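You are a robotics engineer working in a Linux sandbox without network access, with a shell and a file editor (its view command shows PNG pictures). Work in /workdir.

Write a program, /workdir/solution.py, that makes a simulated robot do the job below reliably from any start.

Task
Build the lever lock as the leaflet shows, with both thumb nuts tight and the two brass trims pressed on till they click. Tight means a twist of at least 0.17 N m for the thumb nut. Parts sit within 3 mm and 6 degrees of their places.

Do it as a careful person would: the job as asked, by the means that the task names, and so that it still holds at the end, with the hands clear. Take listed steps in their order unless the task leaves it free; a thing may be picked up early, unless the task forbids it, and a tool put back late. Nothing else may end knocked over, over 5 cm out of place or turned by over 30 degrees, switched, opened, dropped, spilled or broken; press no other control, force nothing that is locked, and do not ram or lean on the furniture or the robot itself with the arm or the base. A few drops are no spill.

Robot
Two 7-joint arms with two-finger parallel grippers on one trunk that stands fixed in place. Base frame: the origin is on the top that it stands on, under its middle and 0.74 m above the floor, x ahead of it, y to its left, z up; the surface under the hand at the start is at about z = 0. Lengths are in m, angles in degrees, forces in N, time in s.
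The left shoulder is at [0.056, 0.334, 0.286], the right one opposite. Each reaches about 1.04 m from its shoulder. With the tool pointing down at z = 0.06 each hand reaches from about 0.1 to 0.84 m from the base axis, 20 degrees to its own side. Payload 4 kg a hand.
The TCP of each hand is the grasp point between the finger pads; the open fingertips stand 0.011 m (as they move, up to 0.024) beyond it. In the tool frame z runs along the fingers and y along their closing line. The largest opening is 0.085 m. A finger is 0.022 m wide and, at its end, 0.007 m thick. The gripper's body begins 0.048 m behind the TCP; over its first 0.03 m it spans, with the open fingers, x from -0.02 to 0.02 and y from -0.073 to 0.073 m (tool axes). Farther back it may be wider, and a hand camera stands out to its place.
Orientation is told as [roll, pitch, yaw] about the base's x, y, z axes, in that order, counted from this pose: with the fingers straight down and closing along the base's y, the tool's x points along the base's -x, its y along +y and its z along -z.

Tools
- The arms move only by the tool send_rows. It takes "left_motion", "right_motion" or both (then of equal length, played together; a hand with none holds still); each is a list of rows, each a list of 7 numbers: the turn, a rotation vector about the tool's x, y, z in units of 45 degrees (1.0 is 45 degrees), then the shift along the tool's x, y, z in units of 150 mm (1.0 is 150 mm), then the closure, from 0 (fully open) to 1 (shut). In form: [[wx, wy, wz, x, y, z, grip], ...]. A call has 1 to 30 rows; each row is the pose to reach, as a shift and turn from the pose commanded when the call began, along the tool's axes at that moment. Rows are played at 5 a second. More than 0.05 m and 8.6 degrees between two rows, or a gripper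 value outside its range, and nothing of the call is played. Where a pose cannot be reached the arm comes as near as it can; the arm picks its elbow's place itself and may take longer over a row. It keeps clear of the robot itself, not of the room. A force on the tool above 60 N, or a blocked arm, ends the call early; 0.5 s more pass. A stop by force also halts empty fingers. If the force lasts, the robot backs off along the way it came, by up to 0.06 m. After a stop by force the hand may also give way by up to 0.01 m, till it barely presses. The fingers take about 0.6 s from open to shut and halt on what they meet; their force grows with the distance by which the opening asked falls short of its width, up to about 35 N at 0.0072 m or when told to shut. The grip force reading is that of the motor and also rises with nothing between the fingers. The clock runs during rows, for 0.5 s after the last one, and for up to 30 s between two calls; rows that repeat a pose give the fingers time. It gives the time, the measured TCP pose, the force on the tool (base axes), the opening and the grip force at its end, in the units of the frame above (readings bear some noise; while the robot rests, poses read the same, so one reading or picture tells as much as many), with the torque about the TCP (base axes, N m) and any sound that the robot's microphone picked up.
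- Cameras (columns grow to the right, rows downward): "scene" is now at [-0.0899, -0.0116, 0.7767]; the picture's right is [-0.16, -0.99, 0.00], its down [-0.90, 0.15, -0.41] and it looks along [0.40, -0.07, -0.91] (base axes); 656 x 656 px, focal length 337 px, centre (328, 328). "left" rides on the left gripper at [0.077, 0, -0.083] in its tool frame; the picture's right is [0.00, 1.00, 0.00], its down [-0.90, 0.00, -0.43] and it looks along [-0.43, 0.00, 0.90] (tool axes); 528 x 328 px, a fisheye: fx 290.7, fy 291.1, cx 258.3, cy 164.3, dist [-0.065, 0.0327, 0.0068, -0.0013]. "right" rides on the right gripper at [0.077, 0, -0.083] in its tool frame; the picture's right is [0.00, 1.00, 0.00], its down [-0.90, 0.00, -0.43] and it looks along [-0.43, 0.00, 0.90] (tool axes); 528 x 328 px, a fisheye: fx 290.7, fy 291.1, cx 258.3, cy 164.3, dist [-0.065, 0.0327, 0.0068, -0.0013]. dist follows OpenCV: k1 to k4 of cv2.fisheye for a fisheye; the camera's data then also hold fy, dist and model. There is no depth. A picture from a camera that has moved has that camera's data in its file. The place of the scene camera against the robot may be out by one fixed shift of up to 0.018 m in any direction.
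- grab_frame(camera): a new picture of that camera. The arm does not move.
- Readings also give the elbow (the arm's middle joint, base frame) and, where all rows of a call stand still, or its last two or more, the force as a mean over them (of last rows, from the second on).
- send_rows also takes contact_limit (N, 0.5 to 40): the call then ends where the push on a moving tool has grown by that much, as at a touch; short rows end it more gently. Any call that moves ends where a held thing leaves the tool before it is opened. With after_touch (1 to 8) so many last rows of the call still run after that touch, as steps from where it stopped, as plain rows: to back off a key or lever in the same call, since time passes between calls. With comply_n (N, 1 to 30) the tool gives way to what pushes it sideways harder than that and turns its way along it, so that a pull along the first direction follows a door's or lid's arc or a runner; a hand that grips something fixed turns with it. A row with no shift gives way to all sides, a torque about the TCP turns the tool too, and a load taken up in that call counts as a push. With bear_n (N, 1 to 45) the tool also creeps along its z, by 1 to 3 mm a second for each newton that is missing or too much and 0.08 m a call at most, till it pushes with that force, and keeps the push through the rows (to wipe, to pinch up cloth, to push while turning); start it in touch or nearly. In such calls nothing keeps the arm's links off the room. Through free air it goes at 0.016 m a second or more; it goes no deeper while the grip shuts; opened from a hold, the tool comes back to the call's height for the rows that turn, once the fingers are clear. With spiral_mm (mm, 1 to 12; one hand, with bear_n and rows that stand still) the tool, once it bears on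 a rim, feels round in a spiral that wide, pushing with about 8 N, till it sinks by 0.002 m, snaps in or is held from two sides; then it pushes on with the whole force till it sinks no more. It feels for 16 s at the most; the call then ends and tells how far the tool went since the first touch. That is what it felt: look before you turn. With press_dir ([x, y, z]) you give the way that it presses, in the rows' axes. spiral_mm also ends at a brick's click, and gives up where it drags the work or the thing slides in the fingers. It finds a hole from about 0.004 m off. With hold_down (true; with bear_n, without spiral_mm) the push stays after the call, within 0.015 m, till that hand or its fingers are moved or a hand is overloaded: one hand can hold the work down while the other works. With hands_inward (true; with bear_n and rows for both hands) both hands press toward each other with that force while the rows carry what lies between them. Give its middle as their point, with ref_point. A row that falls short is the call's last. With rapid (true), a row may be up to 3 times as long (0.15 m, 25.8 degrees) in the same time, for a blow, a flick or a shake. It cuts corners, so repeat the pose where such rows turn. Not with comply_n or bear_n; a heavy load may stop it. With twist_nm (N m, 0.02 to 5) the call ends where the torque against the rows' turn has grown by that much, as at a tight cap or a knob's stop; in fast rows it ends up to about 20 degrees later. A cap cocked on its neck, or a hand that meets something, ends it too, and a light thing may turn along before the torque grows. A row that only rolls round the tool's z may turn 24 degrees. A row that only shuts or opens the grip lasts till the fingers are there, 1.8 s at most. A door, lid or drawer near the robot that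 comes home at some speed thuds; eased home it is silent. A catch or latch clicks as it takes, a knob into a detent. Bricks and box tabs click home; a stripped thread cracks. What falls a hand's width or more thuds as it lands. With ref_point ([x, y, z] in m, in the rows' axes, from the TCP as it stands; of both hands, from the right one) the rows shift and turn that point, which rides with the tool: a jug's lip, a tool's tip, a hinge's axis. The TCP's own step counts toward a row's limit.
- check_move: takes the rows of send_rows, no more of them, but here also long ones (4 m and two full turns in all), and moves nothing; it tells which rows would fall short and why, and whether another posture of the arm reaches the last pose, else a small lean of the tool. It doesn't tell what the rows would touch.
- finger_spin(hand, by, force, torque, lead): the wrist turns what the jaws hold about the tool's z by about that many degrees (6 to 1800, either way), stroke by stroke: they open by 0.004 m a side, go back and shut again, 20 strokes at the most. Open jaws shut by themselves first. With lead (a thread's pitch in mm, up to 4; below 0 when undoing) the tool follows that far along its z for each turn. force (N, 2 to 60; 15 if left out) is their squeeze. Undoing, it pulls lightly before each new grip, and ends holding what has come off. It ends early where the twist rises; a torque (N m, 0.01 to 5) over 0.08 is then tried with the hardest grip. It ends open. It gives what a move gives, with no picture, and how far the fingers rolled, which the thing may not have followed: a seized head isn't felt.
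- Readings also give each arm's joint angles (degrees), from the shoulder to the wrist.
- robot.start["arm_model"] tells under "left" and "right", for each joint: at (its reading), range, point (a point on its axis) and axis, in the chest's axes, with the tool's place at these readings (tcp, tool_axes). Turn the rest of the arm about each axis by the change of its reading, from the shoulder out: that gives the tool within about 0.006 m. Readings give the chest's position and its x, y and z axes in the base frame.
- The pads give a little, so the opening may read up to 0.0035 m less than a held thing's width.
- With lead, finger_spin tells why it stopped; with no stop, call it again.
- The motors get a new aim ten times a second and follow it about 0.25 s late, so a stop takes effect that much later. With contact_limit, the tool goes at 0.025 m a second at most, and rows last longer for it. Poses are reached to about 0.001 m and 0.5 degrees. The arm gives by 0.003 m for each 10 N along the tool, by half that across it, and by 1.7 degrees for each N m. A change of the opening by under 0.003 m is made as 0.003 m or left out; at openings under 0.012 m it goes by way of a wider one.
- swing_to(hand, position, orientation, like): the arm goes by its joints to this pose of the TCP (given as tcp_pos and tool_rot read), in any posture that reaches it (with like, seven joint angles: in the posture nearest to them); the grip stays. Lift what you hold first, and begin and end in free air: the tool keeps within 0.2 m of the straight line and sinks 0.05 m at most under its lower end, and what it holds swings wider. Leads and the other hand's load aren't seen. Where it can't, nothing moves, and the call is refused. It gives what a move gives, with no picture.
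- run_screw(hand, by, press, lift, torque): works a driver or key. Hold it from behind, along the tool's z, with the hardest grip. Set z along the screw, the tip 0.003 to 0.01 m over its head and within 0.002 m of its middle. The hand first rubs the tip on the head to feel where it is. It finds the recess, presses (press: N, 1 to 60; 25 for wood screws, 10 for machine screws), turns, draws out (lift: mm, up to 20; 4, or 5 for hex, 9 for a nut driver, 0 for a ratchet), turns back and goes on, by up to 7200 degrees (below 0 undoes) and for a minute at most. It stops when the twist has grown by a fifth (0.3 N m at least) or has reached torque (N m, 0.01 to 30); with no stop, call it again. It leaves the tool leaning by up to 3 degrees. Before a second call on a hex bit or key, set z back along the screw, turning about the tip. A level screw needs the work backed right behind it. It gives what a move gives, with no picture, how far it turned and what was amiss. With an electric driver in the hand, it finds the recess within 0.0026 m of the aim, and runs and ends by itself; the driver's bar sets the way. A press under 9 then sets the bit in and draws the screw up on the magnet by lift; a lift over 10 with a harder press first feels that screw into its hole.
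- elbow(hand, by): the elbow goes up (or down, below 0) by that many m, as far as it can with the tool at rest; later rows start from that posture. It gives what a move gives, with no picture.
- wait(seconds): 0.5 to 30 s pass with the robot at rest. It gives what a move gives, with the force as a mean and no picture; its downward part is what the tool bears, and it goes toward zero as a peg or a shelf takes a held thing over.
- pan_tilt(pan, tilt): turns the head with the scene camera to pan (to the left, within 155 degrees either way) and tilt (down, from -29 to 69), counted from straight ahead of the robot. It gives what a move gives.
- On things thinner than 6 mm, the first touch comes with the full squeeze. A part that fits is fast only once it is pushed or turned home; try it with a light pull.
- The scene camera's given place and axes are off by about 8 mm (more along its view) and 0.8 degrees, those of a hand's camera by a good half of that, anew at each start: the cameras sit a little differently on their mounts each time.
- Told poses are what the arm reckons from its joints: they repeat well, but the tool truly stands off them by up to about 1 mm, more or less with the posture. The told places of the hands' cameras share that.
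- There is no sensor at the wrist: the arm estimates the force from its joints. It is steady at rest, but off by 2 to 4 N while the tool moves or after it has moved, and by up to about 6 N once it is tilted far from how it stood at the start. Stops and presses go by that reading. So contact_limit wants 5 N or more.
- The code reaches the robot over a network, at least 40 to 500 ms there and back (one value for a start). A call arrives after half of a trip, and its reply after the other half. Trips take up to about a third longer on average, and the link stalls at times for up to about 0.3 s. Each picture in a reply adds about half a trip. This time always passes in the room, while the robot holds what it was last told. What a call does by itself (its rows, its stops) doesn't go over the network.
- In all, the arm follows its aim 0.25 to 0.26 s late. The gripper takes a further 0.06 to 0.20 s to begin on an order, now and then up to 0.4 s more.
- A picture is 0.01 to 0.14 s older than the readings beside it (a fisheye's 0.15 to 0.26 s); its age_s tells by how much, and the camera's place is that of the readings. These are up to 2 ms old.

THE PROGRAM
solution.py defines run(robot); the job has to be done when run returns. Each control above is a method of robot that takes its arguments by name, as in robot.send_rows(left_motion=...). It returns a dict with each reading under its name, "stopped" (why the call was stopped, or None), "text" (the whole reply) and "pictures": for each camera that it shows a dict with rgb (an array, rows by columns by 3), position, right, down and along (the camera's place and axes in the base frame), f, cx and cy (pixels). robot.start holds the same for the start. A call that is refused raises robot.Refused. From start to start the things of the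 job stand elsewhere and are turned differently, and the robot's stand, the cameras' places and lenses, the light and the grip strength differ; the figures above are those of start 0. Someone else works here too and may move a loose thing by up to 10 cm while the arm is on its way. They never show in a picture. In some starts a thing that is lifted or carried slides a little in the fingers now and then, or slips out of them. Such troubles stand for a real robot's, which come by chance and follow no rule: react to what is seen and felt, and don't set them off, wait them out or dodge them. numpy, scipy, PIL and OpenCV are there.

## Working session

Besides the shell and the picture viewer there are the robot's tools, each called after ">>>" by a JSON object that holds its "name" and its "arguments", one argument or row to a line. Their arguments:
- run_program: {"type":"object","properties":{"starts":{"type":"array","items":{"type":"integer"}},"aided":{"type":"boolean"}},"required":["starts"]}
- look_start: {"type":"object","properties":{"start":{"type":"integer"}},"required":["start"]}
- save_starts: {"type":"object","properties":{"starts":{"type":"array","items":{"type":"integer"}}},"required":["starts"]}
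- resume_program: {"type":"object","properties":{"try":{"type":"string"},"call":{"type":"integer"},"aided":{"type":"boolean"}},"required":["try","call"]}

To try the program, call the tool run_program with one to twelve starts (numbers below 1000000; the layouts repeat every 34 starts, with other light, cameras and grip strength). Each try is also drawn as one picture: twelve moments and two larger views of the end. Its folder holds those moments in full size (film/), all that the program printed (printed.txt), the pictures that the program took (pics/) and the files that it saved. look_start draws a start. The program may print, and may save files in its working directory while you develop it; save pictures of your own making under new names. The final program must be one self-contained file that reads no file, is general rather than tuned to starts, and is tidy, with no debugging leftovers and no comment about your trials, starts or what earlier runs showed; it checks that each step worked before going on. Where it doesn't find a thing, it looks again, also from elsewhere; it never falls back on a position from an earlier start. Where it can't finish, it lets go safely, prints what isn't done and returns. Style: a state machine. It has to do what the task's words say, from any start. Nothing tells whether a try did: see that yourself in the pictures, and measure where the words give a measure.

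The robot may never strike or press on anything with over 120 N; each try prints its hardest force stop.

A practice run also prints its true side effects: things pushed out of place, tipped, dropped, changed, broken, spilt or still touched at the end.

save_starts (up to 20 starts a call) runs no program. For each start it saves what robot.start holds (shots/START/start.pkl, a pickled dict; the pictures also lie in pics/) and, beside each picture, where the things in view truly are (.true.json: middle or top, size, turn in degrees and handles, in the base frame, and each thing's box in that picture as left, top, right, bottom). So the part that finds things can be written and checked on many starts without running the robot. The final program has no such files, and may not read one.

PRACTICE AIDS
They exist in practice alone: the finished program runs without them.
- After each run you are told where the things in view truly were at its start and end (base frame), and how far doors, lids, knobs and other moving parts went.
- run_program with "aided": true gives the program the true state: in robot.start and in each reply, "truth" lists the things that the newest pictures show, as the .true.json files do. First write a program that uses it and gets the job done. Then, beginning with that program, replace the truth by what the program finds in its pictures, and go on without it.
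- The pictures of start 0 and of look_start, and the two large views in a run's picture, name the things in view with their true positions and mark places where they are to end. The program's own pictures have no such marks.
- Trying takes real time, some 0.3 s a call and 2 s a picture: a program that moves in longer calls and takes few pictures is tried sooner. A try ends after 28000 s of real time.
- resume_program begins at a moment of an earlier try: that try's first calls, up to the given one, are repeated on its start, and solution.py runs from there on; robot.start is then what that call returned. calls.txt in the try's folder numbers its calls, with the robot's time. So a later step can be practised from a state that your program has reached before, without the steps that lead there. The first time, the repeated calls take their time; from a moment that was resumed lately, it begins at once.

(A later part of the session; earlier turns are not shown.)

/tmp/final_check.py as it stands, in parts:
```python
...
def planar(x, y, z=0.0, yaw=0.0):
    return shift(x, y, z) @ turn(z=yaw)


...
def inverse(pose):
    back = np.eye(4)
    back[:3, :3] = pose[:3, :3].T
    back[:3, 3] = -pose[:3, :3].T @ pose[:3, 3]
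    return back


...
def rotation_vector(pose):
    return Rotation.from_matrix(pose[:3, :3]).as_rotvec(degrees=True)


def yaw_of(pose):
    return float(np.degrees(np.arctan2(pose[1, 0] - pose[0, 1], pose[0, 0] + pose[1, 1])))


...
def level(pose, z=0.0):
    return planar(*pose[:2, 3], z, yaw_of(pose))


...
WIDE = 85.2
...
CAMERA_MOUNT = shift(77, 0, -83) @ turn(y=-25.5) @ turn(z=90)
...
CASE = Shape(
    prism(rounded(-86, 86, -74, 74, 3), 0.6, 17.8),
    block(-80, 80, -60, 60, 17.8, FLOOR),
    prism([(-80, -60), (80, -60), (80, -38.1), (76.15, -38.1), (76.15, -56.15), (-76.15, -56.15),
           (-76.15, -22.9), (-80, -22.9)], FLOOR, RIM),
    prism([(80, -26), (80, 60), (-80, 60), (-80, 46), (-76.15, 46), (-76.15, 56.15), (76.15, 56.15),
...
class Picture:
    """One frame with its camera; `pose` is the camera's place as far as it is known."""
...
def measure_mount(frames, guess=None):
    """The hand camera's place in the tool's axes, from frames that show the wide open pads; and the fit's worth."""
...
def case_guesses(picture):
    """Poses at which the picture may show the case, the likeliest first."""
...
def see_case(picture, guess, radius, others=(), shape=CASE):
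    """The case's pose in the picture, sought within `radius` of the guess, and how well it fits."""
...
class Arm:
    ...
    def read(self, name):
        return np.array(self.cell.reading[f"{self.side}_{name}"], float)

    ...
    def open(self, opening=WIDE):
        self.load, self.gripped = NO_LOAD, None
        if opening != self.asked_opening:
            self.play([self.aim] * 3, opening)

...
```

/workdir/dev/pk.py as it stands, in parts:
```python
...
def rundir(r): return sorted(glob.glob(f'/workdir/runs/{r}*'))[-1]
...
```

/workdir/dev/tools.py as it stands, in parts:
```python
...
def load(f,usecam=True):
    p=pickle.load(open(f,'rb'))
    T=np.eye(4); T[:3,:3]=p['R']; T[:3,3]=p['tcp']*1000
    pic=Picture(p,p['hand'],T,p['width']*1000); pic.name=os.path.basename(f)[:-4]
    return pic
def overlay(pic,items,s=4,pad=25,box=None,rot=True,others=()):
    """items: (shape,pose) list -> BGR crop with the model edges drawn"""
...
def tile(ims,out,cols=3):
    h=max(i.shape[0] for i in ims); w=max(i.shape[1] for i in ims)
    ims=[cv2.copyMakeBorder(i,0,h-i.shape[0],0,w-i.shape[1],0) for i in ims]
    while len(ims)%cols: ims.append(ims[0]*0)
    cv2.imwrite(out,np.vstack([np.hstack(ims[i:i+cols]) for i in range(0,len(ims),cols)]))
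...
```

View /workdir/v/a.png

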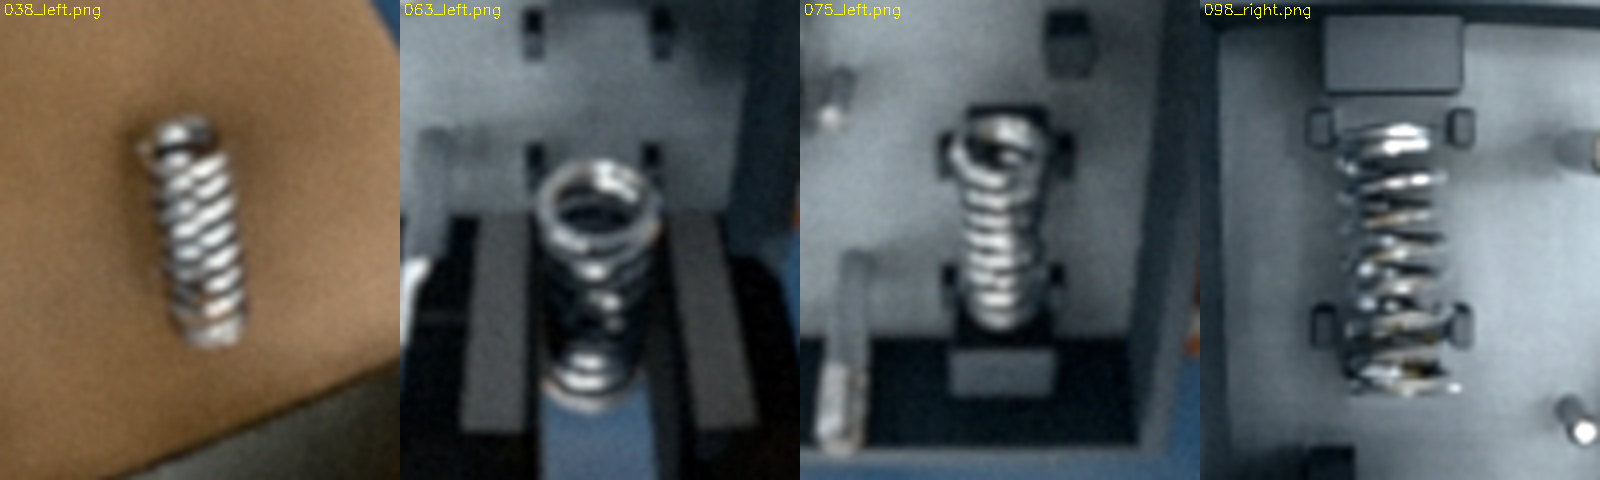

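View /workdir/v/m.png

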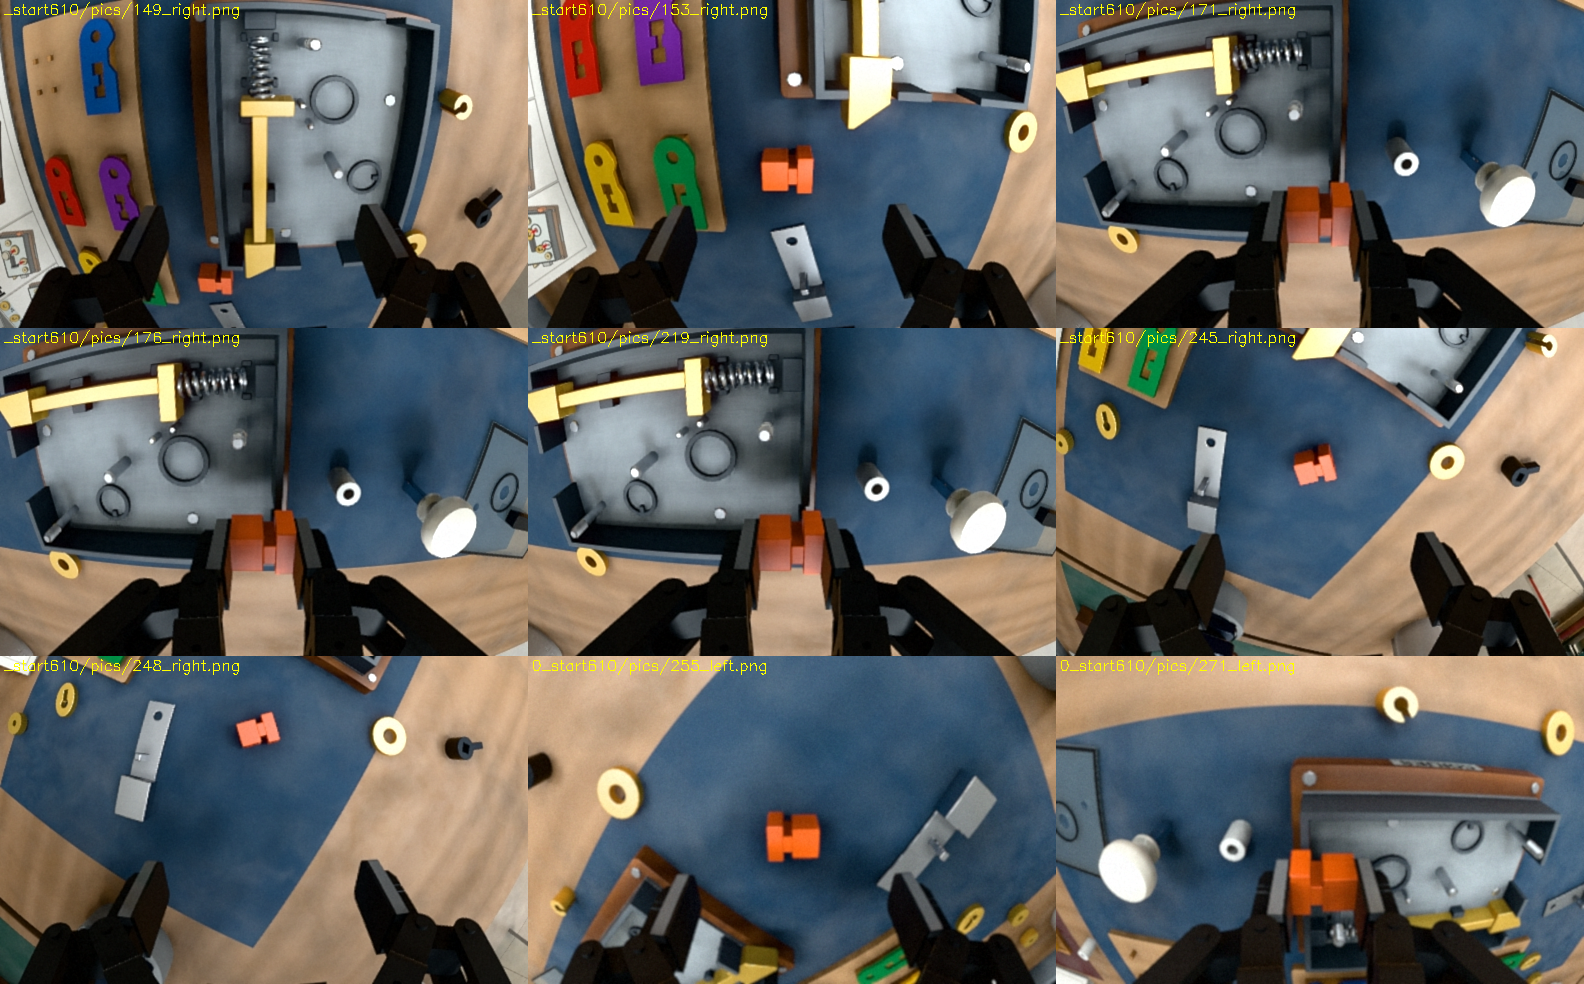

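```bash
cd /workdir && cat src/30_pictures.py | cut -c1-170; cat dev/pk.py; sed -n 1,63p src/65_views.py
```

```text
# ----------------------------------------------------------------------------------------------
# Pictures, and fitting shapes to their edges
# ----------------------------------------------------------------------------------------------

GAMMA = 2.2

# For each colour: the hue's middle and half-width, where saturation and brightness fade in and out,
# and the contrast with its surroundings that a thing of this colour shows.
COLOURS = {
    "brass": (57, 23, (0.04, 0.09, 2, 3), (25, 50, 300, 301), 0.22),
    "orange": (11, 11, (0.25, 0.38, 2, 3), (70, 110, 300, 301), 0.3),
    "red": (1, 12, (0.5, 0.65, 2, 3), (50, 80, 300, 301), 0.1),
    "blue": (212, 14, (0.55, 0.72, 2, 3), (70, 100, 300, 301), 0.1),
    "yellow": (47, 11, (0.1, 0.55, 2, 3), (70, 110, 300, 301), 0.1),
    "green": (145, 22, (0.4, 0.6, 2, 3), (45, 70, 300, 301), 0.1),
    "purple": (280, 25, (0.3, 0.5, 2, 3), (45, 70, 300, 301), 0.1),
    "white": (0, 360, (-1, 0, 0.2, 0.33), (70, 110, 300, 301), 0.25),
    "steel": (0, 360, (-1, 0, 0.2, 0.36), (40, 70, 300, 301), 0.25),
    "black": (0, 360, (-1, 0, 2, 3), (-1, 0, 85, 135), 0.3),
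    "coil": (0, 360, (-1, 0, 0.25, 0.42), (40, 70, 300, 301), 0.18),
}


class Picture:
    """One frame with its camera; `pose` is the camera's place as far as it is known."""

    def __init__(self, data, camera, tool=None, opening=WIDE):
        self.camera, self.tool, self.opening = camera, tool, opening
        self.fingers = [] if tool is None else [(FINGER, pose) for pose in finger_poses(tool, opening)]
        self.rgb = np.asarray(data["rgb"])
        self.image = self.rgb.astype(np.float32)
        self.focal = np.array([data["f"], data.get("fy", data["f"])], float)
        self.centre = np.array([data["cx"], data["cy"]], float)
        self.fisheye = np.array(data["dist"], float) if data.get("model") == "fisheye" else None
        axes = np.array([data["right"], data["down"], data["along"]], float).T
        self.told = shift(*np.array(data["position"], float) * 1000)
        self.told[:3, :3] = Rotation.from_matrix(axes).as_matrix()
        self.pose = self.told.copy()
        self.balls, self.tints = NO_LOAD, {}

    @property
    def eye(self):
        return self.pose[:3, 3]

    @property
    def grain(self):
        """How many mm of the bench under the camera a pixel spans."""
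        return self.eye[2] / self.focal[0]

    def _bend(self, angle):
        k, square = self.fisheye, angle * angle
        return 1 + square * (k[0] + square * (k[1] + square * (k[2] + square * k[3])))

    def pixels(self, local):
        """Pixels of points given in the camera's axes."""
        if self.fisheye is None:
            return local[..., :2] / np.maximum(local[..., 2:], 1e-3) * self.focal + self.centre
        off = length(local[..., :2]) + 1e-9
        angle = np.minimum(np.arctan2(off, local[..., 2]), 1.5)
        return local[..., :2] * (angle * self._bend(angle) / off)[..., None] * self.focal + self.centre

    def project(self, points):
        return self.pixels(apply(inverse(self.pose), points))

    def inside(self, pixels, border=2):
        size = np.array(self.rgb.shape[1::-1])
        return np.all((pixels >= border) & (pixels <= size - 1 - border), -1)

    def sample(self, pixels):
        flat = pixels.reshape(-1, pixels.shape[-2], 2).astype(np.float32)
        colours = cv2.remap(self.image, flat, None, cv2.INTER_LINEAR, borderMode=cv2.BORDER_REPLICATE)
        return colours.reshape(*pixels.shape[:-1], 3)

    def visible(self, shape, pose, others=()):
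        """Indices of the shape's edge points in plain sight, and which of them are outlines."""
        index, outline = shape.visible(apply(inverse(pose), self.eye))
        shown = self.shows(apply(pose, shape.points[index]), others)
        return index[shown], outline[shown]

    def shows(self, points, others=()):
        """Which points are in the picture and hidden neither by the fingers nor by the other shapes."""
        shown = self.inside(self.project(points), 3)
        shown[shown] = ~hidden_by((*self.fingers, *others), points[shown], self.eye)
        return shown

    def normals(self, points, tangents):
        pixels = self.project(points)
        along = unit(self.project(points + 0.1 * tangents) - pixels)
        return pixels, np.c_[along[:, 1], -along[:, 0]]

    def edges_near(self, pixels, normals, reach):
        """For each pixel, the signed distance to the likeliest edge across it, and its strength."""
        half = int(2 * (2 * reach + 1.5))
        steps = np.arange(-half, half + 1) / 2
        line = pixels[:, None] + normals[:, None] * steps[:, None]
        side = np.c_[-normals[:, 1], normals[:, 0]][:, None]
        colours = (self.sample(line) + self.sample(line + side) + self.sample(line - side)) / 3
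        light = 255 * (colours / 255) ** GAMMA
        slope = light[:, 2:] - light[:, :-2] + 0.5 * np.pad(light[:, 4:] - light[:, :-4], ((0, 0), (1, 1), (0, 0)))
        strength = length(slope) / 2
        before, here, after = strength[:, :-2], strength[:, 1:-1], strength[:, 2:]
        level = colours[:, 2:-2].max(2) + 10
        plain = here * np.sqrt(128 / (level + 20)) / (GAMMA * (level / 255) ** (GAMMA - 1))
        steps = steps[2:-2]
        worth = np.where((here >= before) & (here > after), plain, 0) * np.exp(-0.5 * (steps / reach) ** 2)
        pick = np.arange(len(pixels)), worth.argmax(1)
        a, b, c = before[pick], here[pick], after[pick]
        offset = steps[pick[1]] + 0.25 * (a - c) / np.minimum(a - 2 * b + c, -1e-6)
        return offset, np.where(worth[pick] > 0, plain[pick], 0)

    def edge_field(self):
        """Each pixel's edge direction as a doubled angle, of length 0 (flat) to 1 (a clear edge)."""
        smooth = cv2.GaussianBlur(self.image, (0, 0), 0.6)
        gx, gy = (cv2.Sobel(smooth, cv2.CV_32F, *order, scale=0.125) for order in ((1, 0), (0, 1)))
        xx, yy, xy = (gx * gx).sum(2), (gy * gy).sum(2), (gx * gy).sum(2)
        faint = 0.3 * (smooth.max(2) + 30)
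        return np.dstack([xx - yy, 2 * xy]) / (xx + yy + faint)[..., None]

    def tint(self, colour):
        """For each pixel, from 0 to 1, how well it fits a small thing of this colour."""
        if colour and colour not in self.tints:
            image = self._wires[0] if colour == "coil" else self._smooth
            hue, saturation, value = cv2.split(cv2.cvtColor(image, cv2.COLOR_RGB2HSV))
            middle, width, vivid, bright, stands_out = COLOURS[colour]
            wood = hue[(hue > 15) & (hue < 38) & (saturation > 0.25)]
            if colour == "brass":
                middle += (np.median(wood) if len(wood) > 0.03 * hue.size else 25) - 29
            tint = np.clip(0.5 + (width - np.abs(wrap(hue - middle))) / 5, 0, 1)
            tint *= np.interp(saturation, vivid, (0, 1, 1, 0)) * np.interp(value, bright, (0, 1, 1, 0))
            contrast = np.interp((self._blackness if colour == "black" else self._contrast) / stands_out, (0.5, 1), (0, 1))
            if colour == "coil":
                contrast = np.maximum(self._wires[1], np.interp(self.grain, (0.7, 1), (0, 0.7)) * contrast)
            self.tints[colour] = (tint * contrast).astype(np.float32)
        return self.tints.get(colour)

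    def _smooth(self):
        return cv2.GaussianBlur(self.image, (0, 0), 0.7)

    def _contrast(self):
        """How much each pixel differs from the most similar ground near it."""
        ground = np.log(cv2.medianBlur(self.rgb, 2 * min(int(38 / self.grain), 70) + 1) + np.float32(15))
        own, reach = np.log(self._smooth + 15), int(14 / self.grain)
        return np.min([length(own - np.roll(ground, step, (0, 1))) for step in itertools.product((-reach, reach), repeat=2)], 0)

    def _blackness(self):
        """How much darker and greyer each pixel is than the ground near it."""
        light = self._smooth.mean(2) + 15
        chroma = np.ptp(cv2.GaussianBlur(self.image, (0, 0), 1.0), axis=2) / (self._smooth.max(2) + 15)
        ground_light, ground_chroma = (cv2.resize(percentile_filter(layer[::8, ::8], rank, min(int(11 / self.grain), 20)), light.shape[::-1])
                                       for layer, rank in ((light, 25), (chroma, 40)))
        return 0.7 * np.maximum(np.log(ground_light / light), 0) + 1.5 * np.maximum(ground_chroma - chroma, 0)

    def _wires(self):
        """The colour of fine bright lines, and from 0 to 1 how clearly they alternate with dark ones."""
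        reach = int(2.2 / self.grain + 0.9)
        kernel = cv2.getStructuringElement(cv2.MORPH_ELLIPSE, (2 * reach + 1, 2 * reach + 1))
        bright, dark = (cv2.morphologyEx(self.image, way, kernel) for way in (cv2.MORPH_CLOSE, cv2.MORPH_OPEN))
        above, below = (cv2.GaussianBlur(a.mean(2), (0, 0), 0.6 * reach) for a in (bright - self.image, self.image - dark))
        return bright, np.interp(np.minimum(above, below) / (self.image.mean(2) + 60), (0.018, 0.035), (0, 1))

    def levelled(self, grain):
        """The picture as a coarser camera at the same place would take it looking straight down."""
        half = 160
        level = Picture({"rgb": np.zeros((2 * half, 2 * half, 3), np.uint8), "f": self.eye[2] / grain, "cx": half, "cy": half,
                         "right": (1, 0, 0), "down": (0, -1, 0), "along": -UP, "position": self.eye / 1000}, self.camera)
        pixels = self.project(level.on_plane(np.dstack(np.mgrid[:2 * half, :2 * half][::-1]).astype(float), 0))
        level.image = self.sample(pixels)
        level.edge_field *= self.inside(pixels, 4)[..., None]
        return level

    def silhouette(self, shape, pose, corner=(0, 0), size=None):
        """A mask of the shape, in the whole picture or in a window of it."""
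        mask = np.zeros(self.rgb.shape[:2] if size is None else size[::-1], np.uint8)
        for rings, hole in shape.solids:
            rings = np.round((self.project(apply(pose @ inverse(shape.drawn), rings)) - corner) * 16).astype(np.int32)
            if hole:
                cv2.fillPoly(mask, [rings[-1]], 0, shift=4)
                continue
            ahead = np.roll(rings, -1, 1)
            for polygon in (*rings, *np.stack([rings[:-1], ahead[:-1], ahead[1:], rings[1:]], 2).reshape(-1, 4, 2)):
                cv2.fillPoly(mask, [polygon], 1, shift=4)
        return mask

    def on_plane(self, pixels, z):
        """Where the rays through these pixels meet the level plane at height z."""
        rays = np.concatenate([(pixels - self.centre) / self.focal, np.ones_like(pixels[..., :1])], -1)
        if self.fisheye is not None:
            angle = bent = length(rays[..., :2]) + 1e-9
            for _ in range(6):
                angle = bent / self._bend(angle)
            rays[..., 2] = bent / np.tan(angle)
        rays = rays @ self.pose[:3, :3].T
        return self.eye + rays * (z - self.eye[2]) / np.minimum(rays[..., 2:], -1e-3)


def edge_equations(picture, shape, pose, frame, index, reach):
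    """Normal equations for the small motion, in `frame`, that lays the shape's edges on the picture's."""
    points = apply(pose, shape.points[index])
    pixels, normals = picture.normals(points, shape.tangents[index] @ pose[:3, :3].T)
    offset, strength = picture.edges_near(pixels, normals, reach)
    weight = np.clip(strength / 15, 0, 1) ** 2 / (1 + (offset / (0.4 * reach)) ** 2) ** 2
    pull = np.sum((picture.project(points + 0.01 * frame[:3, :3].T[:, None]) - pixels) * normals, 2).T / 0.01
    slopes = np.c_[pull, np.radians(np.cross(apply(inverse(frame), points), pull))]
    weight *= min(1.0, 150 / len(index)) / (0.5 * reach) ** 2
    return slopes.T @ (slopes * weight[:, None]), slopes.T @ (weight * offset)


def fit(pictures, shape, pose, spread, frame=None, others=(), reaches=(3, 2, 1.4, 1, 1)):
    """Fits the pose to the pictures' edges; it may stray by about `spread` along and round the axes of `frame`."""
    frame = shift(*pose[:3, 3]) if frame is None else frame
    prior = np.diag(1 / np.maximum(spread, 1e-3) ** 2)
    held, total = inverse(frame) @ pose, np.zeros(6)
    for count, reach in enumerate(reaches):
        if count % 3 == 0:
            shown = [picture.visible(shape, pose, others)[0] for picture in pictures]
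        matrix, pull = prior.copy(), -prior @ total
        for picture, index in zip(pictures, shown):
            if len(index) > 5:
                more, harder = edge_equations(picture, shape, pose, frame @ shift(*total[:3]), index, reach)
                matrix, pull = matrix + more, pull + harder
        total += np.linalg.solve(matrix, pull)
        pose = frame @ nudge(total) @ held
    return pose


def agreement(picture, shape, pose, others=(), marked=None):
    """The share of the shape's visible edges, or of the marked ones, that the picture bears out; 0 if too few show."""
    index, outline = picture.visible(shape, pose, others)
    if marked is not None:
        index, outline = index[marked[index]], outline[marked[index]]
    if len(index) < 12:
        return 0.0
    pixels, normals = picture.normals(apply(pose, shape.points[index]), shape.tangents[index] @ pose[:3, :3].T)
    offset, strength = picture.edges_near(pixels, normals, 1.0)
    good = np.clip(strength / 12, 0, 1) * np.exp(-0.5 * (offset / 0.7) ** 2)
    return float(np.average(good, weights=np.where(outline, 1.0, 0.4)))


def doubled(normals):
    return np.c_[normals[:, 0] ** 2 - normals[:, 1] ** 2, 2 * normals[:, 0] * normals[:, 1]]


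def match(picture, shape, poses, radius, tint=None):
    """Slides the shape in each pose over the picture, by up to `radius` mm; gives scores and poses, best first.

    `tint` tells for each pixel, from 0 to 1, how well it fits the shape's colour."""
    layers = picture.edge_field if tint is None else np.dstack([picture.edge_field, tint])
    found = []
    for pose in poses:
        eye = apply(inverse(pose), picture.eye)
        index, outline = shape.visible(eye)
        pixels, normals = picture.normals(apply(pose, shape.points[index]), shape.tangents[index] @ pose[:3, :3].T)
        middle = apply(pose, shape.points.mean(0))
        scale = picture.focal[0] / length(middle - picture.eye)
        slide, rim = int(radius * scale) + 1, max(2, int(2.5 * scale))
        corner = np.floor(pixels.min(0)).astype(int) - rim - 1
        size = np.ceil(pixels.max(0)).astype(int) - corner + rim + 2
        if size.max() > 2 * layers.shape[1]:
            continue
        weights = np.where(outline, 1.0, 0.4)
        template = np.zeros((size[1], size[0], layers.shape[2]), np.float32)
        cells = np.round(pixels - corner).astype(int)
        np.add.at(template[..., :2], (cells[:, 1], cells[:, 0]), doubled(normals) * (weights / weights.sum())[:, None])
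        if tint is not None:
            body = picture.silhouette(shape, pose, corner, size)
            around = cv2.dilate(body, np.ones((2 * rim + 1, 2 * rim + 1), np.uint8)) - body
            template[..., 2] = 0.7 * body / body.sum() - 0.5 * around / around.sum()
        origin = np.float32([[1, 0, slide - corner[0]], [0, 1, slide - corner[1]]])
        window = cv2.warpAffine(layers, origin, tuple(map(int, size + 2 * slide)), flags=cv2.INTER_NEAREST)
        _, score, _, best = cv2.minMaxLoc(cv2.matchTemplate(window, template, cv2.TM_CCORR))
        moved = picture.on_plane(picture.project(middle) + best - slide, middle[2])
        found.append((score, shift(*(moved - middle)) @ pose))
    return sorted(found, key=lambda item: -item[0])


def slides(picture, shape, pose, frame):
    """The likeliest poses of a held thing that may have slid along the pads and turned between them."""
    index, outline = picture.visible(shape, pose)
    if len(index) < 12:
        return []
    index, outline = (column[::len(index) // 200 + 1] for column in (index, outline))
    steps = np.arange(-12, 13) * 0.75
    shifts = np.array(list(itertools.product(steps, [0], steps)))
    found = []
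    for angle in range(-24, 25, 3):
        turned = frame @ turn(y=angle) @ inverse(frame) @ pose
        points = apply(turned, shape.points[index])
        _, normals = picture.normals(points, shape.tangents[index] @ turned[:3, :3].T)
        pixels = picture.project(points + (shifts @ frame[:3, :3].T)[:, None]).astype(np.float32)
        field = cv2.remap(picture.edge_field, pixels, None, cv2.INTER_LINEAR)
        scores = np.average(np.sum(field * doubled(normals), 2), 1, np.where(outline, 1.0, 0.4))
        found.append((scores.max(), shift(*frame[:3, :3] @ shifts[scores.argmax()]) @ turned))
    return [pose for _, pose in sorted(found, key=lambda item: -item[0])[:3]]


def measure_mount(frames, guess=None):
    """The hand camera's place in the tool's axes, from frames that show the wide open pads; and the fit's worth."""
    pictures = [Picture(frame, "hand") for frame in frames]
    camera = DOWN @ CAMERA_MOUNT
    for picture in pictures:
        picture.pose = camera
    if guess is None:
        grid = itertools.product((-6, -2, 2, 6), (-6, -2, 2, 6), range(-15, 16, 2))
        starts = [tool for _, tool in match(pictures[0], PADS, [shift(*camera[:3, :3] @ p) @ DOWN for p in grid], 3)[:5]]
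    else:
        starts = [camera @ inverse(guess)]
    fits = []
    for tool in starts:
        roots = [(PAD_ROOTS, tool)]
        tool = fit(pictures, PADS, tool, [5, 5, 5, 1, 1, 1], others=roots, reaches=(3, 2, 2, 1.4, 1, 1, 1, 1, 1))
        fits.append((np.mean([agreement(picture, PADS, tool, roots) for picture in pictures]), tool))
    worth, tool = max(fits, key=lambda item: item[0])
    return inverse(tool) @ camera, worth
"""tools + loaders for the harness' pickles"""
exec(open('/workdir/dev/tools.py').read())
_n,_s=note,show
exec(open('/workdir/dev/r_dev.py').read())
note,show=_n,_s
_G['robot']=object()
def rundir(r): return sorted(glob.glob(f'/workdir/runs/{r}*'))[-1]
def pic(r,n):
    f=glob.glob(f'{rundir(r)}/p{n:03d}_*.pkl')[0]; p=_load(f); p.name=os.path.basename(f)[:-4]; return p
def states(r):
    """call number -> (job, state name, calls, pics)"""
    out=[]
    for f in glob.glob(f'{rundir(r)}/st/*.pkl'): out.append((float(f[:-4].split('_')[-1]),f))
    return [f for _,f in sorted(out)]
def state_at(r,t):
    return _load(min(states(r),key=lambda f:abs(float(f[:-4].split('_')[-1])-t)))
def raw(p,s=2,box=None):
    return overlay(p,[],s=s,box=box or [0,0,528,328])


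# ----------------------------------------------------------------------------------------------
# Choosing views of the bench
# ----------------------------------------------------------------------------------------------

class Lookout:
    def __init__(self, cell):
        self.cell, self.clear, self.sight, self.screens = cell, {}, None, ()
        for arm in cell.arms:
            lens = arm.lens
            hidden = np.max([lens.silhouette(*finger) for finger in lens.fingers], 0)
            self.clear[arm] = cv2.erode(1 - hidden, np.ones((25, 25), np.uint8), borderValue=0).astype(bool)

    def framed(self, arm, tool, spots):
        """Which spots lie near enough, well inside the picture and beside the fingers."""
        local, clear = apply(inverse(tool @ arm.mount), spots), self.clear[arm]
        pixels = np.clip(arm.lens.pixels(local).astype(int), 0, np.array(clear.shape[::-1]) - 1)
        return clear[pixels[:, 1], pixels[:, 0]] & (length(local) < self.sight)

    def shown(self, arm, tool, joints, spots):
        """Which of those are hidden neither by the robot nor by a leaflet or the screens."""
        shown = self.framed(arm, tool, spots)
        balls = np.r_[arm_balls(arm.limb, joints)[:12], self.cell.other(arm).balls]
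        eye = (tool @ arm.mount)[:3, 3]
        shown[shown] = self.cell.room.in_sight(eye, spots[shown], balls) & ~hidden_by(self.screens, spots[shown], eye)
        return shown

    def views(self, spots, height, avoid=()):
        """Arms and tool poses that show the most spots for the least travel, best first."""
        cells = np.unique(np.round((spots - spots.mean(0))[:, :2] / 90), axis=0) * 90 + spots.mean(0)[:2]
        options = []
        for arm, place, yaw, lean in itertools.product(self.cell.arms, cells, range(0, 360, 30), (-15, 10)):
            ahead = 77 - (height + 83) * np.tan(np.radians(15 + lean))
            tool = tool_at(apply(planar(*place, height, yaw), [ahead, 0, 0]), yaw, lean)
            joints = arm.limb.sketch(tool)
            eye = (tool @ arm.mount)[:3, 3]
            if 22 < joints[3] < 142 and all(length(eye - other) > 70 for other in avoid):
                cost = 1 + np.abs(joints - arm.joints).max() / 120 + 0.2 * (lean > 0)
                options.append((-self.framed(arm, tool, spots).sum() / cost, len(options), cost, arm, tool))
        heapq.heapify(options)
        while options and options[0][0] < 0:
            _, index, cost, arm, tool = heapq.heappop(options)
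            if cost is None:
                yield arm, tool
                continue
            path = self.cell.room.stance(arm.limb, [tool], roomy=True)
            if path:
                crowded = ball_gap(arm_balls(arm.limb, path[0]), self.cell.other(arm).balls) < 35
                count = (self.framed(arm, tool, spots) if crowded else self.shown(arm, tool, path[0], spots)).sum()
                heapq.heappush(options, (-count / (cost + crowded), index, None, arm, tool))

    def look(self, spots, height, avoid=(), sight=450, screens=()):
        """Takes the best picture of the spots from within `sight` of them; gives it with the spots that it shows."""
        self.sight, self.screens = sight, screens
        for arm, tool in itertools.islice(self.views(spots, height, avoid), 12):
            try:
                self.cell.travel(arm, [tool], roomy=True)
            except NoWay:
                continue
            arm.open()
            return arm.look(), self.shown(arm, arm.tool, arm.joints, spots)
        raise NoWay("no camera gets a view of that place")
```

```bash
cd /workdir && cat src/60_arm.py | cut -c1-170; cat dev/tools.py | head -50; grep -n "CAMERA_MOUNT" src/*.py
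```

```text
# ----------------------------------------------------------------------------------------------
# The robot's controls
# ----------------------------------------------------------------------------------------------

class Arm:
    def __init__(self, cell, side):
        self.cell, self.side = cell, side
        self.limb = Limb(cell.reading["arm_model"][side], np.array(cell.reading["chest position"]))
        self.aim, self.asked_opening = self.tool, WIDE
        self.mount, self.frames = CAMERA_MOUNT, []
        self.load, self.gripped = NO_LOAD, None
        self.lens = self.picture(cell.reading["pictures"][side])

    def read(self, name):
        return np.array(self.cell.reading[f"{self.side}_{name}"], float)

    @property
    def tool(self):
        pose = shift(*self.read("tcp_pos") * 1000)
        pose[:3, :3] = Rotation.from_euler("xyz", self.read("tool_rot"), degrees=True).as_matrix()
        return pose @ DOWN

    @property
    def opening(self):
        return float(self.read("width")) * 1000

    @property
    def joints(self):
        return self.read("joint angles")

    @property
    def twist(self):
        """The torque round the upright on the hand, in N m: the mean of its reading and of what the arm's give tells."""
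        return (self.read("wrist_torque")[2] + yaw_of(self.tool @ inverse(self.aim)) / 1.7) / 2

    @property
    def balls(self):
        return arm_balls(self.limb, self.joints, self.load)

    def play(self, poses, opening=None, **options):
        """Plays one row for each pose, with one opening or one for each; tells why the call was stopped, if it was."""
        openings = np.broadcast_to(self.asked_opening if opening is None else opening, len(poses))
        self.asked_opening = float(openings[-1])
        steps = [inverse(self.aim) @ pose for pose in poses]
        rows = np.c_[[rotation_vector(step) / 45 for step in steps], [step[:3, 3] / 150 for step in steps],
                     np.clip(1 - openings / WIDE, 0, 1)].tolist()
        reply = self.cell.call("send_rows", **{f"{self.side}_motion": rows}, **options)
        stopped = reply["stopped"] or ("out of reach" in reply["text"] and "out of reach")
        if stopped and "row's line" in stopped:
            way = poses[-1][:3, 3] - self.aim[:3, 3]
            self.aim = between(self.aim, poses[-1], (self.tool[:3, 3] - self.aim[:3, 3]) @ way / (way @ way + 1e-9))
        else:
            self.aim = self.tool if stopped else poses[-1]
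        self.check_grip(reply)
        return stopped

    def check_grip(self, reply):
        if self.gripped and ("left the tool" in (reply["stopped"] or "") or self.opening < 2):
            self.load, self.gripped = NO_LOAD, None
            raise Slipped(f"it slipped out of the {self.side} hand")
        if self.gripped and self.opening < self.gripped - 3.5:
            self.gripped = self.opening
            raise Trouble(f"it has turned in the {self.side} hand")

    def move(self, target, opening=None, step=45.0, rest=0, **options):
        """Goes straight to the target, `step` mm a row."""
        start, change = self.aim, inverse(self.aim) @ target
        count = int(max(length(change[:3, 3]) / step, length(rotation_vector(change)) / 8)) + 1
        poses = [between(start, target, (row + 1) / count) for row in range(count)] + [target] * rest
        for first in range(0, len(poses), 30):
            stopped = self.play(poses[first:first + 30], opening, **options)
            if stopped:
                return stopped
        return None

    def feel(self, target, step=1.2):
        """Goes gently toward the target, until something stops it twice; tells whether it got there."""
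        return any(not self.move(target, step=step, contact_limit=6) or length((self.aim - target)[:3, 3]) < 1.5 for _ in range(2))

    def open(self, opening=WIDE):
        self.load, self.gripped = NO_LOAD, None
        if opening != self.asked_opening:
            self.play([self.aim] * 3, opening)

    def close_on(self, width):
        """Shuts the fingers; tells whether they met something of this width."""
        self.play([self.aim] * 3, 0)
        return self.holds(width)

    def holds(self, width):
        return abs(self.opening - width + 0.5) < 2.5

    def swing(self, joints, tool=None, halvings=3):
        """Goes by the joints to this posture. A swing that is refused is made in halves or, if it is short, in rows."""
        tool = self.limb.frames(joints)[2] if tool is None else tool
        angles = Rotation.from_matrix((tool @ DOWN)[:3, :3]).as_euler("xyz", degrees=True)
        try:
            reply = self.cell.call("swing_to", hand=self.side, position=(tool[:3, 3] / 1000).tolist(),
                                   orientation=angles.tolist(), like=joints.tolist())
        except NoWay:
            if np.abs(joints - self.joints).max() > 25 and halvings:
                self.swing((joints + self.joints) / 2, None, halvings - 1)
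                return self.swing(joints, tool, halvings - 1)
            if np.abs(joints - self.joints).max() > 25:
                raise
            stopped = self.move(tool, step=15, contact_limit=15)
        else:
            stopped = reply["stopped"]
            self.aim = self.tool if stopped else tool
            self.check_grip(reply)
        if stopped or length(self.tool[:3, 3] - tool[:3, 3]) > 15:
            raise Trouble(f"the {self.side} arm was stopped on its way")

    def rise(self):
        above = raised(self.aim, self.load)
        above = self.cell.room.aloft(above, self.load) if self.cell.room else above
        if above[2, 3] > self.aim[2, 3] + 3:
            self.move(above, step=25)

    def picture(self, frame):
        """The frame as a picture from this hand; the first ones with open fingers also place the camera."""
        if self.opening > WIDE - 0.6 and len(self.frames) < 8:
            mount, worth = measure_mount([*self.frames, frame], self.mount if self.frames else None)
            if worth > 0.62:
                self.mount, self.frames = mount, [*self.frames, frame]
        picture = Picture(frame, self.side, self.tool, self.opening)
        picture.pose = self.tool @ self.mount
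        return picture

    def look(self):
        time.sleep(0.3)
        picture = self.picture(self.cell.call("grab_frame", camera=self.side)["pictures"][self.side])
        picture.balls = np.r_[self.balls[:12], self.cell.other(self).balls]
        return picture


class Cell:
    """The robot with both arms, in its room."""

    def __init__(self, robot):
        self.robot, self.reading = robot, robot.start
        self.arms = [Arm(self, side) for side in ("left", "right")]
        self.room, self.sounds = None, set()

    def call(self, name, **arguments):
        try:
            reply = getattr(self.robot, name)(**arguments)
        except self.robot.Refused as refusal:
            raise NoWay(f"{name} was refused: {refusal}") from None
        if "left_tcp_pos" in reply:
            self.reading = reply
        self.sounds.update(line[6:].strip() for line in reply["text"].splitlines() if line.startswith("heard:"))
        return reply

    def other(self, arm):
        return self.arms[arm is self.arms[0]]

    def travel(self, arm, tools, roomy=False):
        """Takes the hand to the first pose, in a posture from which it can go straight on to the others."""
        for first in self.room.aloft(tools[0], arm.load), tools[0]:
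            if path := self.room.stance(arm.limb, [first, *tools], roomy):
                break
        else:
            raise NoWay(f"the {arm.side} hand does not reach there")
        arm.rise()
        stops = self.clear_route(arm, path)
        for joints in stops[:-1]:
            arm.swing(joints)
        arm.swing(stops[-1], first)
        if first[2, 3] > tools[0][2, 3]:
            arm.move(tools[0], step=15, contact_limit=12)

    def clear_route(self, arm, path):
        """Postures that lead the arm to the path's start. The other arm makes way, or else is passed where it stands."""
        other, there = self.other(arm), np.concatenate([arm_balls(arm.limb, joints) for joints in path])
        route = self.room.route(arm.limb, arm.joints, path[0], arm.load)
        if route and self.make_way(other, np.r_[route[1], there]):
            return route[0]
        if self.make_way(other, there) or (self.make_way(arm, other.balls[4:] + (0, 0, 0, 60)) and self.make_way(other, there)):
            if route := self.room.route(arm.limb, arm.joints, path[0], arm.load, other.balls):
                return route[0]
        raise NoWay(f"the {arm.side} hand finds no way there")

    def passes(self, arm, tool):
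        """Whether the arm can go straight to this pose from where it is, clear of the room and the other arm."""
        joints = arm.joints
        for share in np.linspace(0.2, 1, 5):
            joints = arm.limb.solve(joints, between(arm.aim, tool, share))
            balls = arm_balls(arm.limb, joints, arm.load)
            if not arm.limb.easy(joints, 0.3) or min(self.room.gap(balls), ball_gap(balls, self.other(arm).balls) - 15) < 8:
                return False
        return True

    def bring(self, arm, tools, points, things):
        """Like `travel`, for a hand whose load, with these points, is to stay low over the things on the bench."""
        path = self.room.stance(arm.limb, tools)
        ends = np.array([arm.aim[:3, 3], tools[0][:3, 3]])
        relief = Relief(ends.mean(0), things, length(ends[1] - ends[0]) / 2 + 350)
        route = path and self.room.skim(arm.limb, arm.joints, path[0], arm.load, points, relief)
        if not route or not self.make_way(self.other(arm), np.concatenate([route[1], *(arm_balls(arm.limb, joints) for joints in path)])):
            note("high carry")
            return self.travel(arm, [raised(tools[0], arm.load), *tools])
        stops = route[0]
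        arm.move(shift(z=max(0, arm.limb.frames(stops[0])[2][2, 3] - arm.aim[2, 3])) @ arm.aim, step=8)
        for joints in stops[1:]:
            arm.swing(joints)

    def make_way(self, arm, swept):
        """Parks the arm clear of the swept balls, if it is among them; tells whether it is clear now."""
        enough = min(35, ball_gap(arm.balls[:1], swept) - 8)
        if ball_gap(arm.balls, swept) > enough:
            return True
        arm.rise()
        spots = []
        for bearing, radius, height in itertools.product(range(-160, 161, 16), (130, 200, 300, 420, 560), (340, 480)):
            joints = self.room.tucked(arm.limb, np.r_[bearing, 20, 0, 90, 0, 70, arm.joints[6]], radius, height)
            balls = arm_balls(arm.limb, joints, arm.load)
            gap = ball_gap(balls, swept)
            if gap > enough and self.room.gap(balls) > 20 and arm.limb.within(joints):
                behind = any(self.room.gap(arm_balls(arm.limb, share)) < 0 for share in np.linspace(joints, [0, *joints[1:]], 12))
                spots.append((np.abs(joints - arm.joints).max() - 0.4 * min(gap, 250) + 150 * behind, joints))
        spots = [joints for _, joints in sorted(spots, key=lambda spot: spot[0])]
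        for joints, effort in (*zip(spots[:20], itertools.repeat(0)), *zip(spots[:9:4], itertools.repeat(1000))):
            route = self.room.route(arm.limb, arm.joints, joints, arm.load, self.other(arm).balls, effort)
            if route:
                for stop in route[0]:
                    arm.swing(stop)
                return True
        return False

    def stand_back(self, point):
        """Takes each arm away from the point and from the other arm, as far as that can be done."""
        for arm in self.arms:
            with contextlib.suppress(NoWay):
                self.make_way(arm, np.r_[[[*point, 200]], self.other(arm).balls[4:] + (0, 0, 0, 60)])
import sys, os, glob, pickle, time
sys.path.insert(0,'/workdir/dev')
for _f in sorted(glob.glob('/workdir/src/[1-8]*.py')):
    exec(compile(open(_f).read(),_f,'exec'))
np.set_printoptions(precision=2,suppress=True,linewidth=200)
def load(f,usecam=True):
    p=pickle.load(open(f,'rb'))
    T=np.eye(4); T[:3,:3]=p['R']; T[:3,3]=p['tcp']*1000
    pic=Picture(p,p['hand'],T,p['width']*1000); pic.name=os.path.basename(f)[:-4]
    return pic
def overlay(pic,items,s=4,pad=25,box=None,rot=True,others=()):
    """items: (shape,pose) list -> BGR crop with the model edges drawn"""
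    uvs=[]
    for sh,T in items:
        idx,_=pic.visible(sh,T,[o for o in list(items)+list(others) if o[0] is not sh])
        uvs.append(pic.project(apply(T,sh.points[idx])))
    if box is None:
        a=np.concatenate(uvs); c=(a.min(0)+a.max(0))/2 if len(a) else np.array([260,160])
        if np.ndim(pad): h=np.array(pad)
        else: h=(a.max(0)-a.min(0))/2+pad
        box=[*np.round(c-h).astype(int),*(np.round(c-h).astype(int)+np.round(2*h).astype(int))]
    M=np.array([[s,0,-box[0]*s+(s-1)/2],[0,s,-box[1]*s+(s-1)/2]],float)
    im=cv2.warpAffine(np.ascontiguousarray(pic.rgb[:,:,::-1]),M,(int((box[2]-box[0])*s),int((box[3]-box[1])*s)),flags=cv2.INTER_CUBIC)
    for k,uv in enumerate(uvs):
        for q in uv@M[:,:2].T+M[:,2]:
            cv2.circle(im,tuple(np.round(q*16).astype(int)),10,[(0,255,0),(255,0,255),(0,0,255),(255,255,0)][k%4],-1,cv2.LINE_AA,4)
    if rot: im=cv2.rotate(im,cv2.ROTATE_180)
    cv2.putText(im,getattr(pic,'name',''),(3,14),0,0.5,(0,255,255),1)
    return im
def tile(ims,out,cols=3):
    h=max(i.shape[0] for i in ims); w=max(i.shape[1] for i in ims)
    ims=[cv2.copyMakeBorder(i,0,h-i.shape[0],0,w-i.shape[1],0) for i in ims]
    while len(ims)%cols: ims.append(ims[0]*0)
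    cv2.imwrite(out,np.vstack([np.hstack(ims[i:i+cols]) for i in range(0,len(ims),cols)]))
def rectify(pic,T,x0,x1,y0,y1,res=0.1,grid=5):
    u,v=np.meshgrid(np.arange(x0,x1,res),np.arange(y1,y0,-res))
    m=pic.project(apply(T,np.stack([u,v,0*u],-1))).astype(np.float32)
    im=cv2.remap(np.ascontiguousarray(pic.rgb[:,:,::-1]),m[...,0],m[...,1],cv2.INTER_CUBIC)
    if grid:
        for x in range(int(np.ceil(x0/grid)*grid),int(x1)+1,grid):
            for y in range(int(np.ceil(y0/grid)*grid),int(y1)+1,grid):
                cv2.circle(im,(round((x-x0)/res),round((y1-y)/res)),3 if x==0 and y==0 else 1,(0,0,255) if x%10==0 and y%10==0 else (0,255,0),-1)
            if x%10==0: cv2.putText(im,str(x),(round((x-x0)/res)-8,im.shape[0]-3),0,0.4,(255,255,0),1)
        for y in range(int(np.ceil(y0/10)*10),int(y1)+1,10): cv2.putText(im,str(y),(1,round((y1-y)/res)+4),0,0.4,(255,255,0),1)
    cv2.putText(im,getattr(pic,'name',''),(30,14),0,0.5,(0,255,255),1)
    return im
def mount(x): return shift(77,0,-83)@nudge(x)@shift(-77,0,83)@MOUNT0
MOUNT0=np.eye(4); MOUNT0[:3,:3]=np.array([[0,1,0],[-.9026,0,-.4305],[-.4305,0,.9026]]).T; MOUNT0[:3,3]=[77,0,-83]
def survey(k):
    f=sorted(glob.glob(f'/workdir/runs/*_start{k}/survey.pkl'))[-1]; d=pickle.load(open(f,'rb')); pics=[]
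src/20_shapes.py:9:CAMERA_MOUNT = shift(77, 0, -83) @ turn(y=-25.5) @ turn(z=90)
src/30_pictures.py:306:    camera = DOWN @ CAMERA_MOUNT
src/60_arm.py:12:        self.mount, self.frames = CAMERA_MOUNT, []
```

```bash
cd /workdir && cat > dev/cl.py <<'E'
"""pictures of a clean run (png + json), with the mount measured as the program does"""
exec(open('/workdir/dev/pk.py').read())
def frames(r):
    d=rundir(r)+'/pics'; out=[]
    for f in sorted(glob.glob(d+'/*.png'),key=lambda f:int(os.path.basename(f).split('_')[0])):
        j=json.load(open(f[:-4]+'.json')) if os.path.exists(f[:-4]+'.json') else None
        if j: j['rgb']=cv2.imread(f)[:,:,::-1].copy(); j['name']=os.path.basename(f)[:-4]; out.append(j)
    return out
def cpic(j,mount=None,opening=WIDE):
    side=j['name'].split('_')[1]; p=Picture(j,side)
    if side!='scene':
        tool=p.told@inverse(CAMERA_MOUNT); p=Picture(j,side,tool,opening); p.pose=tool@(CAMERA_MOUNT if mount is None else mount)
    p.name=j['name']; return p
E
cat > /tmp/t610.py <<'E'
exec(open('/workdir/dev/cl.py').read())
F={j['name']:j for j in frames('040_start610')}
M={}
for side,names in (('right',['000_right','003_right','006_right','009_right','012_right','080_right']),('left',['000_left','015_left','022_left','026_left','075_left'])):
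    fr=[];m=None
    for n in names:
        mm,w=measure_mount([*fr,F[n]],m); d=inverse(CAMERA_MOUNT)@mm
        print(n,round(w,2),d[:3,3],rotation_vector(d))
        if w>0.62: m=mm; fr.append(F[n])
        M[n]=m
    M[side]=m
G=case_guesses(cpic(F['000_scene']))
for w,g in G[:3]: print(w,g[:3,3],yaw_of(g))
p=cpic(F['003_right'],M['003_right'])
c,w=see_case(p,level(G[0][1]),30); print('first',c[:3,3],rotation_vector(c),w)
ims=[overlay(p,[(CASE,c)],s=3,box=[0,0,528,328])]
true=planar(410,-7)
c2,w2=see_case(p,true,0); print('from true',c2[:3,3],rotation_vector(c2),w2)
ims.append(overlay(p,[(CASE,c2)],s=3,box=[0,0,528,328]))
tile(ims,'/workdir/v/a.png',1)
for n,o in (('063_left',13),('075_left',85),('098_right',8),('149_right',85),('171_right',28),('176_right',28),('271_left',28)):
    p=cpic(F[n],M[n.split('_')[1]],o)
    for g,r in ((level(c),0),(true,0),(level(c),12)):
        cc,w=see_case(p,g,r); print(n,r,cc[:3,3],rotation_vector(cc),round(w,2))
E
python /tmp/t610.py
```

```text
000_right 0.8 [-2.16  3.2  -5.14] [-0.42  0.36  0.46]
003_right 0.78 [-2.08  3.16 -5.17] [-0.45  0.34  0.5 ]
006_right 0.78 [-2.18  3.17 -5.12] [-0.43  0.37  0.45]
009_right 0.79 [-2.21  3.12 -5.11] [-0.45  0.38  0.44]
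012_right 0.78 [-2.28  3.1  -5.11] [-0.46  0.41  0.42]
080_right 0.78 [-2.3   3.09 -5.1 ] [-0.47  0.41  0.4 ]
000_left 0.81 [-4.53 -1.89 -2.38] [-0.24  0.4   0.27]
015_left 0.79 [-4.52 -2.01 -2.3 ] [-0.29  0.39  0.25]
022_left 0.78 [-4.64 -1.99 -2.29] [-0.28  0.45  0.22]
026_left 0.78 [-4.59 -2.05 -2.27] [-0.31  0.43  0.23]
075_left 0.75 [-4.61 -2.05 -2.33] [-0.3   0.43  0.21]
0.8377681289636401 [387.83 -18.53  -1.68] -0.0037024026587682496
0.8371322310066767 [387.71 -18.41  -1.73] 0.05707761848480458
0.6297766343015377 [387.03 -18.81  -1.64] -179.76107311609448
first [407.57  -7.58  -0.02] [ 0.27 -0.19  0.01] 0.43463584946021816
from true [411.27  -7.44  -0.59] [-0.08 -0.28 -0.01] 0.7641094656172428
063_left 0 [407.34  -6.8    0.57] [ 0.18 -0.09 -0.03] 0.37
063_left 0 [410.45  -6.82   0.48] [-0.23 -0.04  0.01] 0.58
063_left 12 [410.49  -6.82   0.48] [-0.24 -0.01 -0.  ] 0.59
075_left 0 [407.31  -6.86   0.25] [0.15 0.06 0.02] 0.44
075_left 0 [410.55  -6.84   0.19] [-0.1  -0.09 -0.01] 0.64
075_left 12 [410.56  -6.84   0.17] [-0.12 -0.1  -0.01] 0.64
098_right 0 [407.67  -7.22   0.44] [0.12 0.16 0.14] 0.41
098_right 0 [410.22  -7.09   0.37] [-0.32  0.38 -0.03] 0.7
098_right 12 [410.27  -7.09   0.35] [-0.35  0.33 -0.04] 0.69
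149_right 0 [408.79  -7.17   0.13] [ 0.11 -0.05 -0.01] 0.46
149_right 0 [410.16  -7.14   0.25] [-0.24  0.31 -0.  ] 0.68
149_right 12 [410.18  -7.16   0.26] [-0.33  0.32  0.  ] 0.67
171_right 0 [407.61  -7.3   -0.17] [-0.05  0.13  0.13] 0.36
171_right 0 [410.07  -7.28  -0.29] [-0.33  0.17  0.09] 0.63
171_right 12 [410.08  -7.28  -0.28] [-0.33  0.18  0.09] 0.63
176_right 0 [408.32  -7.31  -0.07] [-0.06  0.09  0.26] 0.38
176_right 0 [409.89  -7.32  -0.54] [-0.3   0.16  0.03] 0.62
176_right 12 [409.96  -7.33  -0.42] [-0.34  0.14  0.03] 0.62
271_left 0 [407.39  -6.57  -0.24] [-0.1  -0.36 -0.25] 0.46
271_left 0 [410.97  -6.69   0.34] [ 0.03 -0.12 -0.18] 0.69
271_left 12 [411.    -6.71   0.34] [ 0.01 -0.17 -0.2 ] 0.69
```

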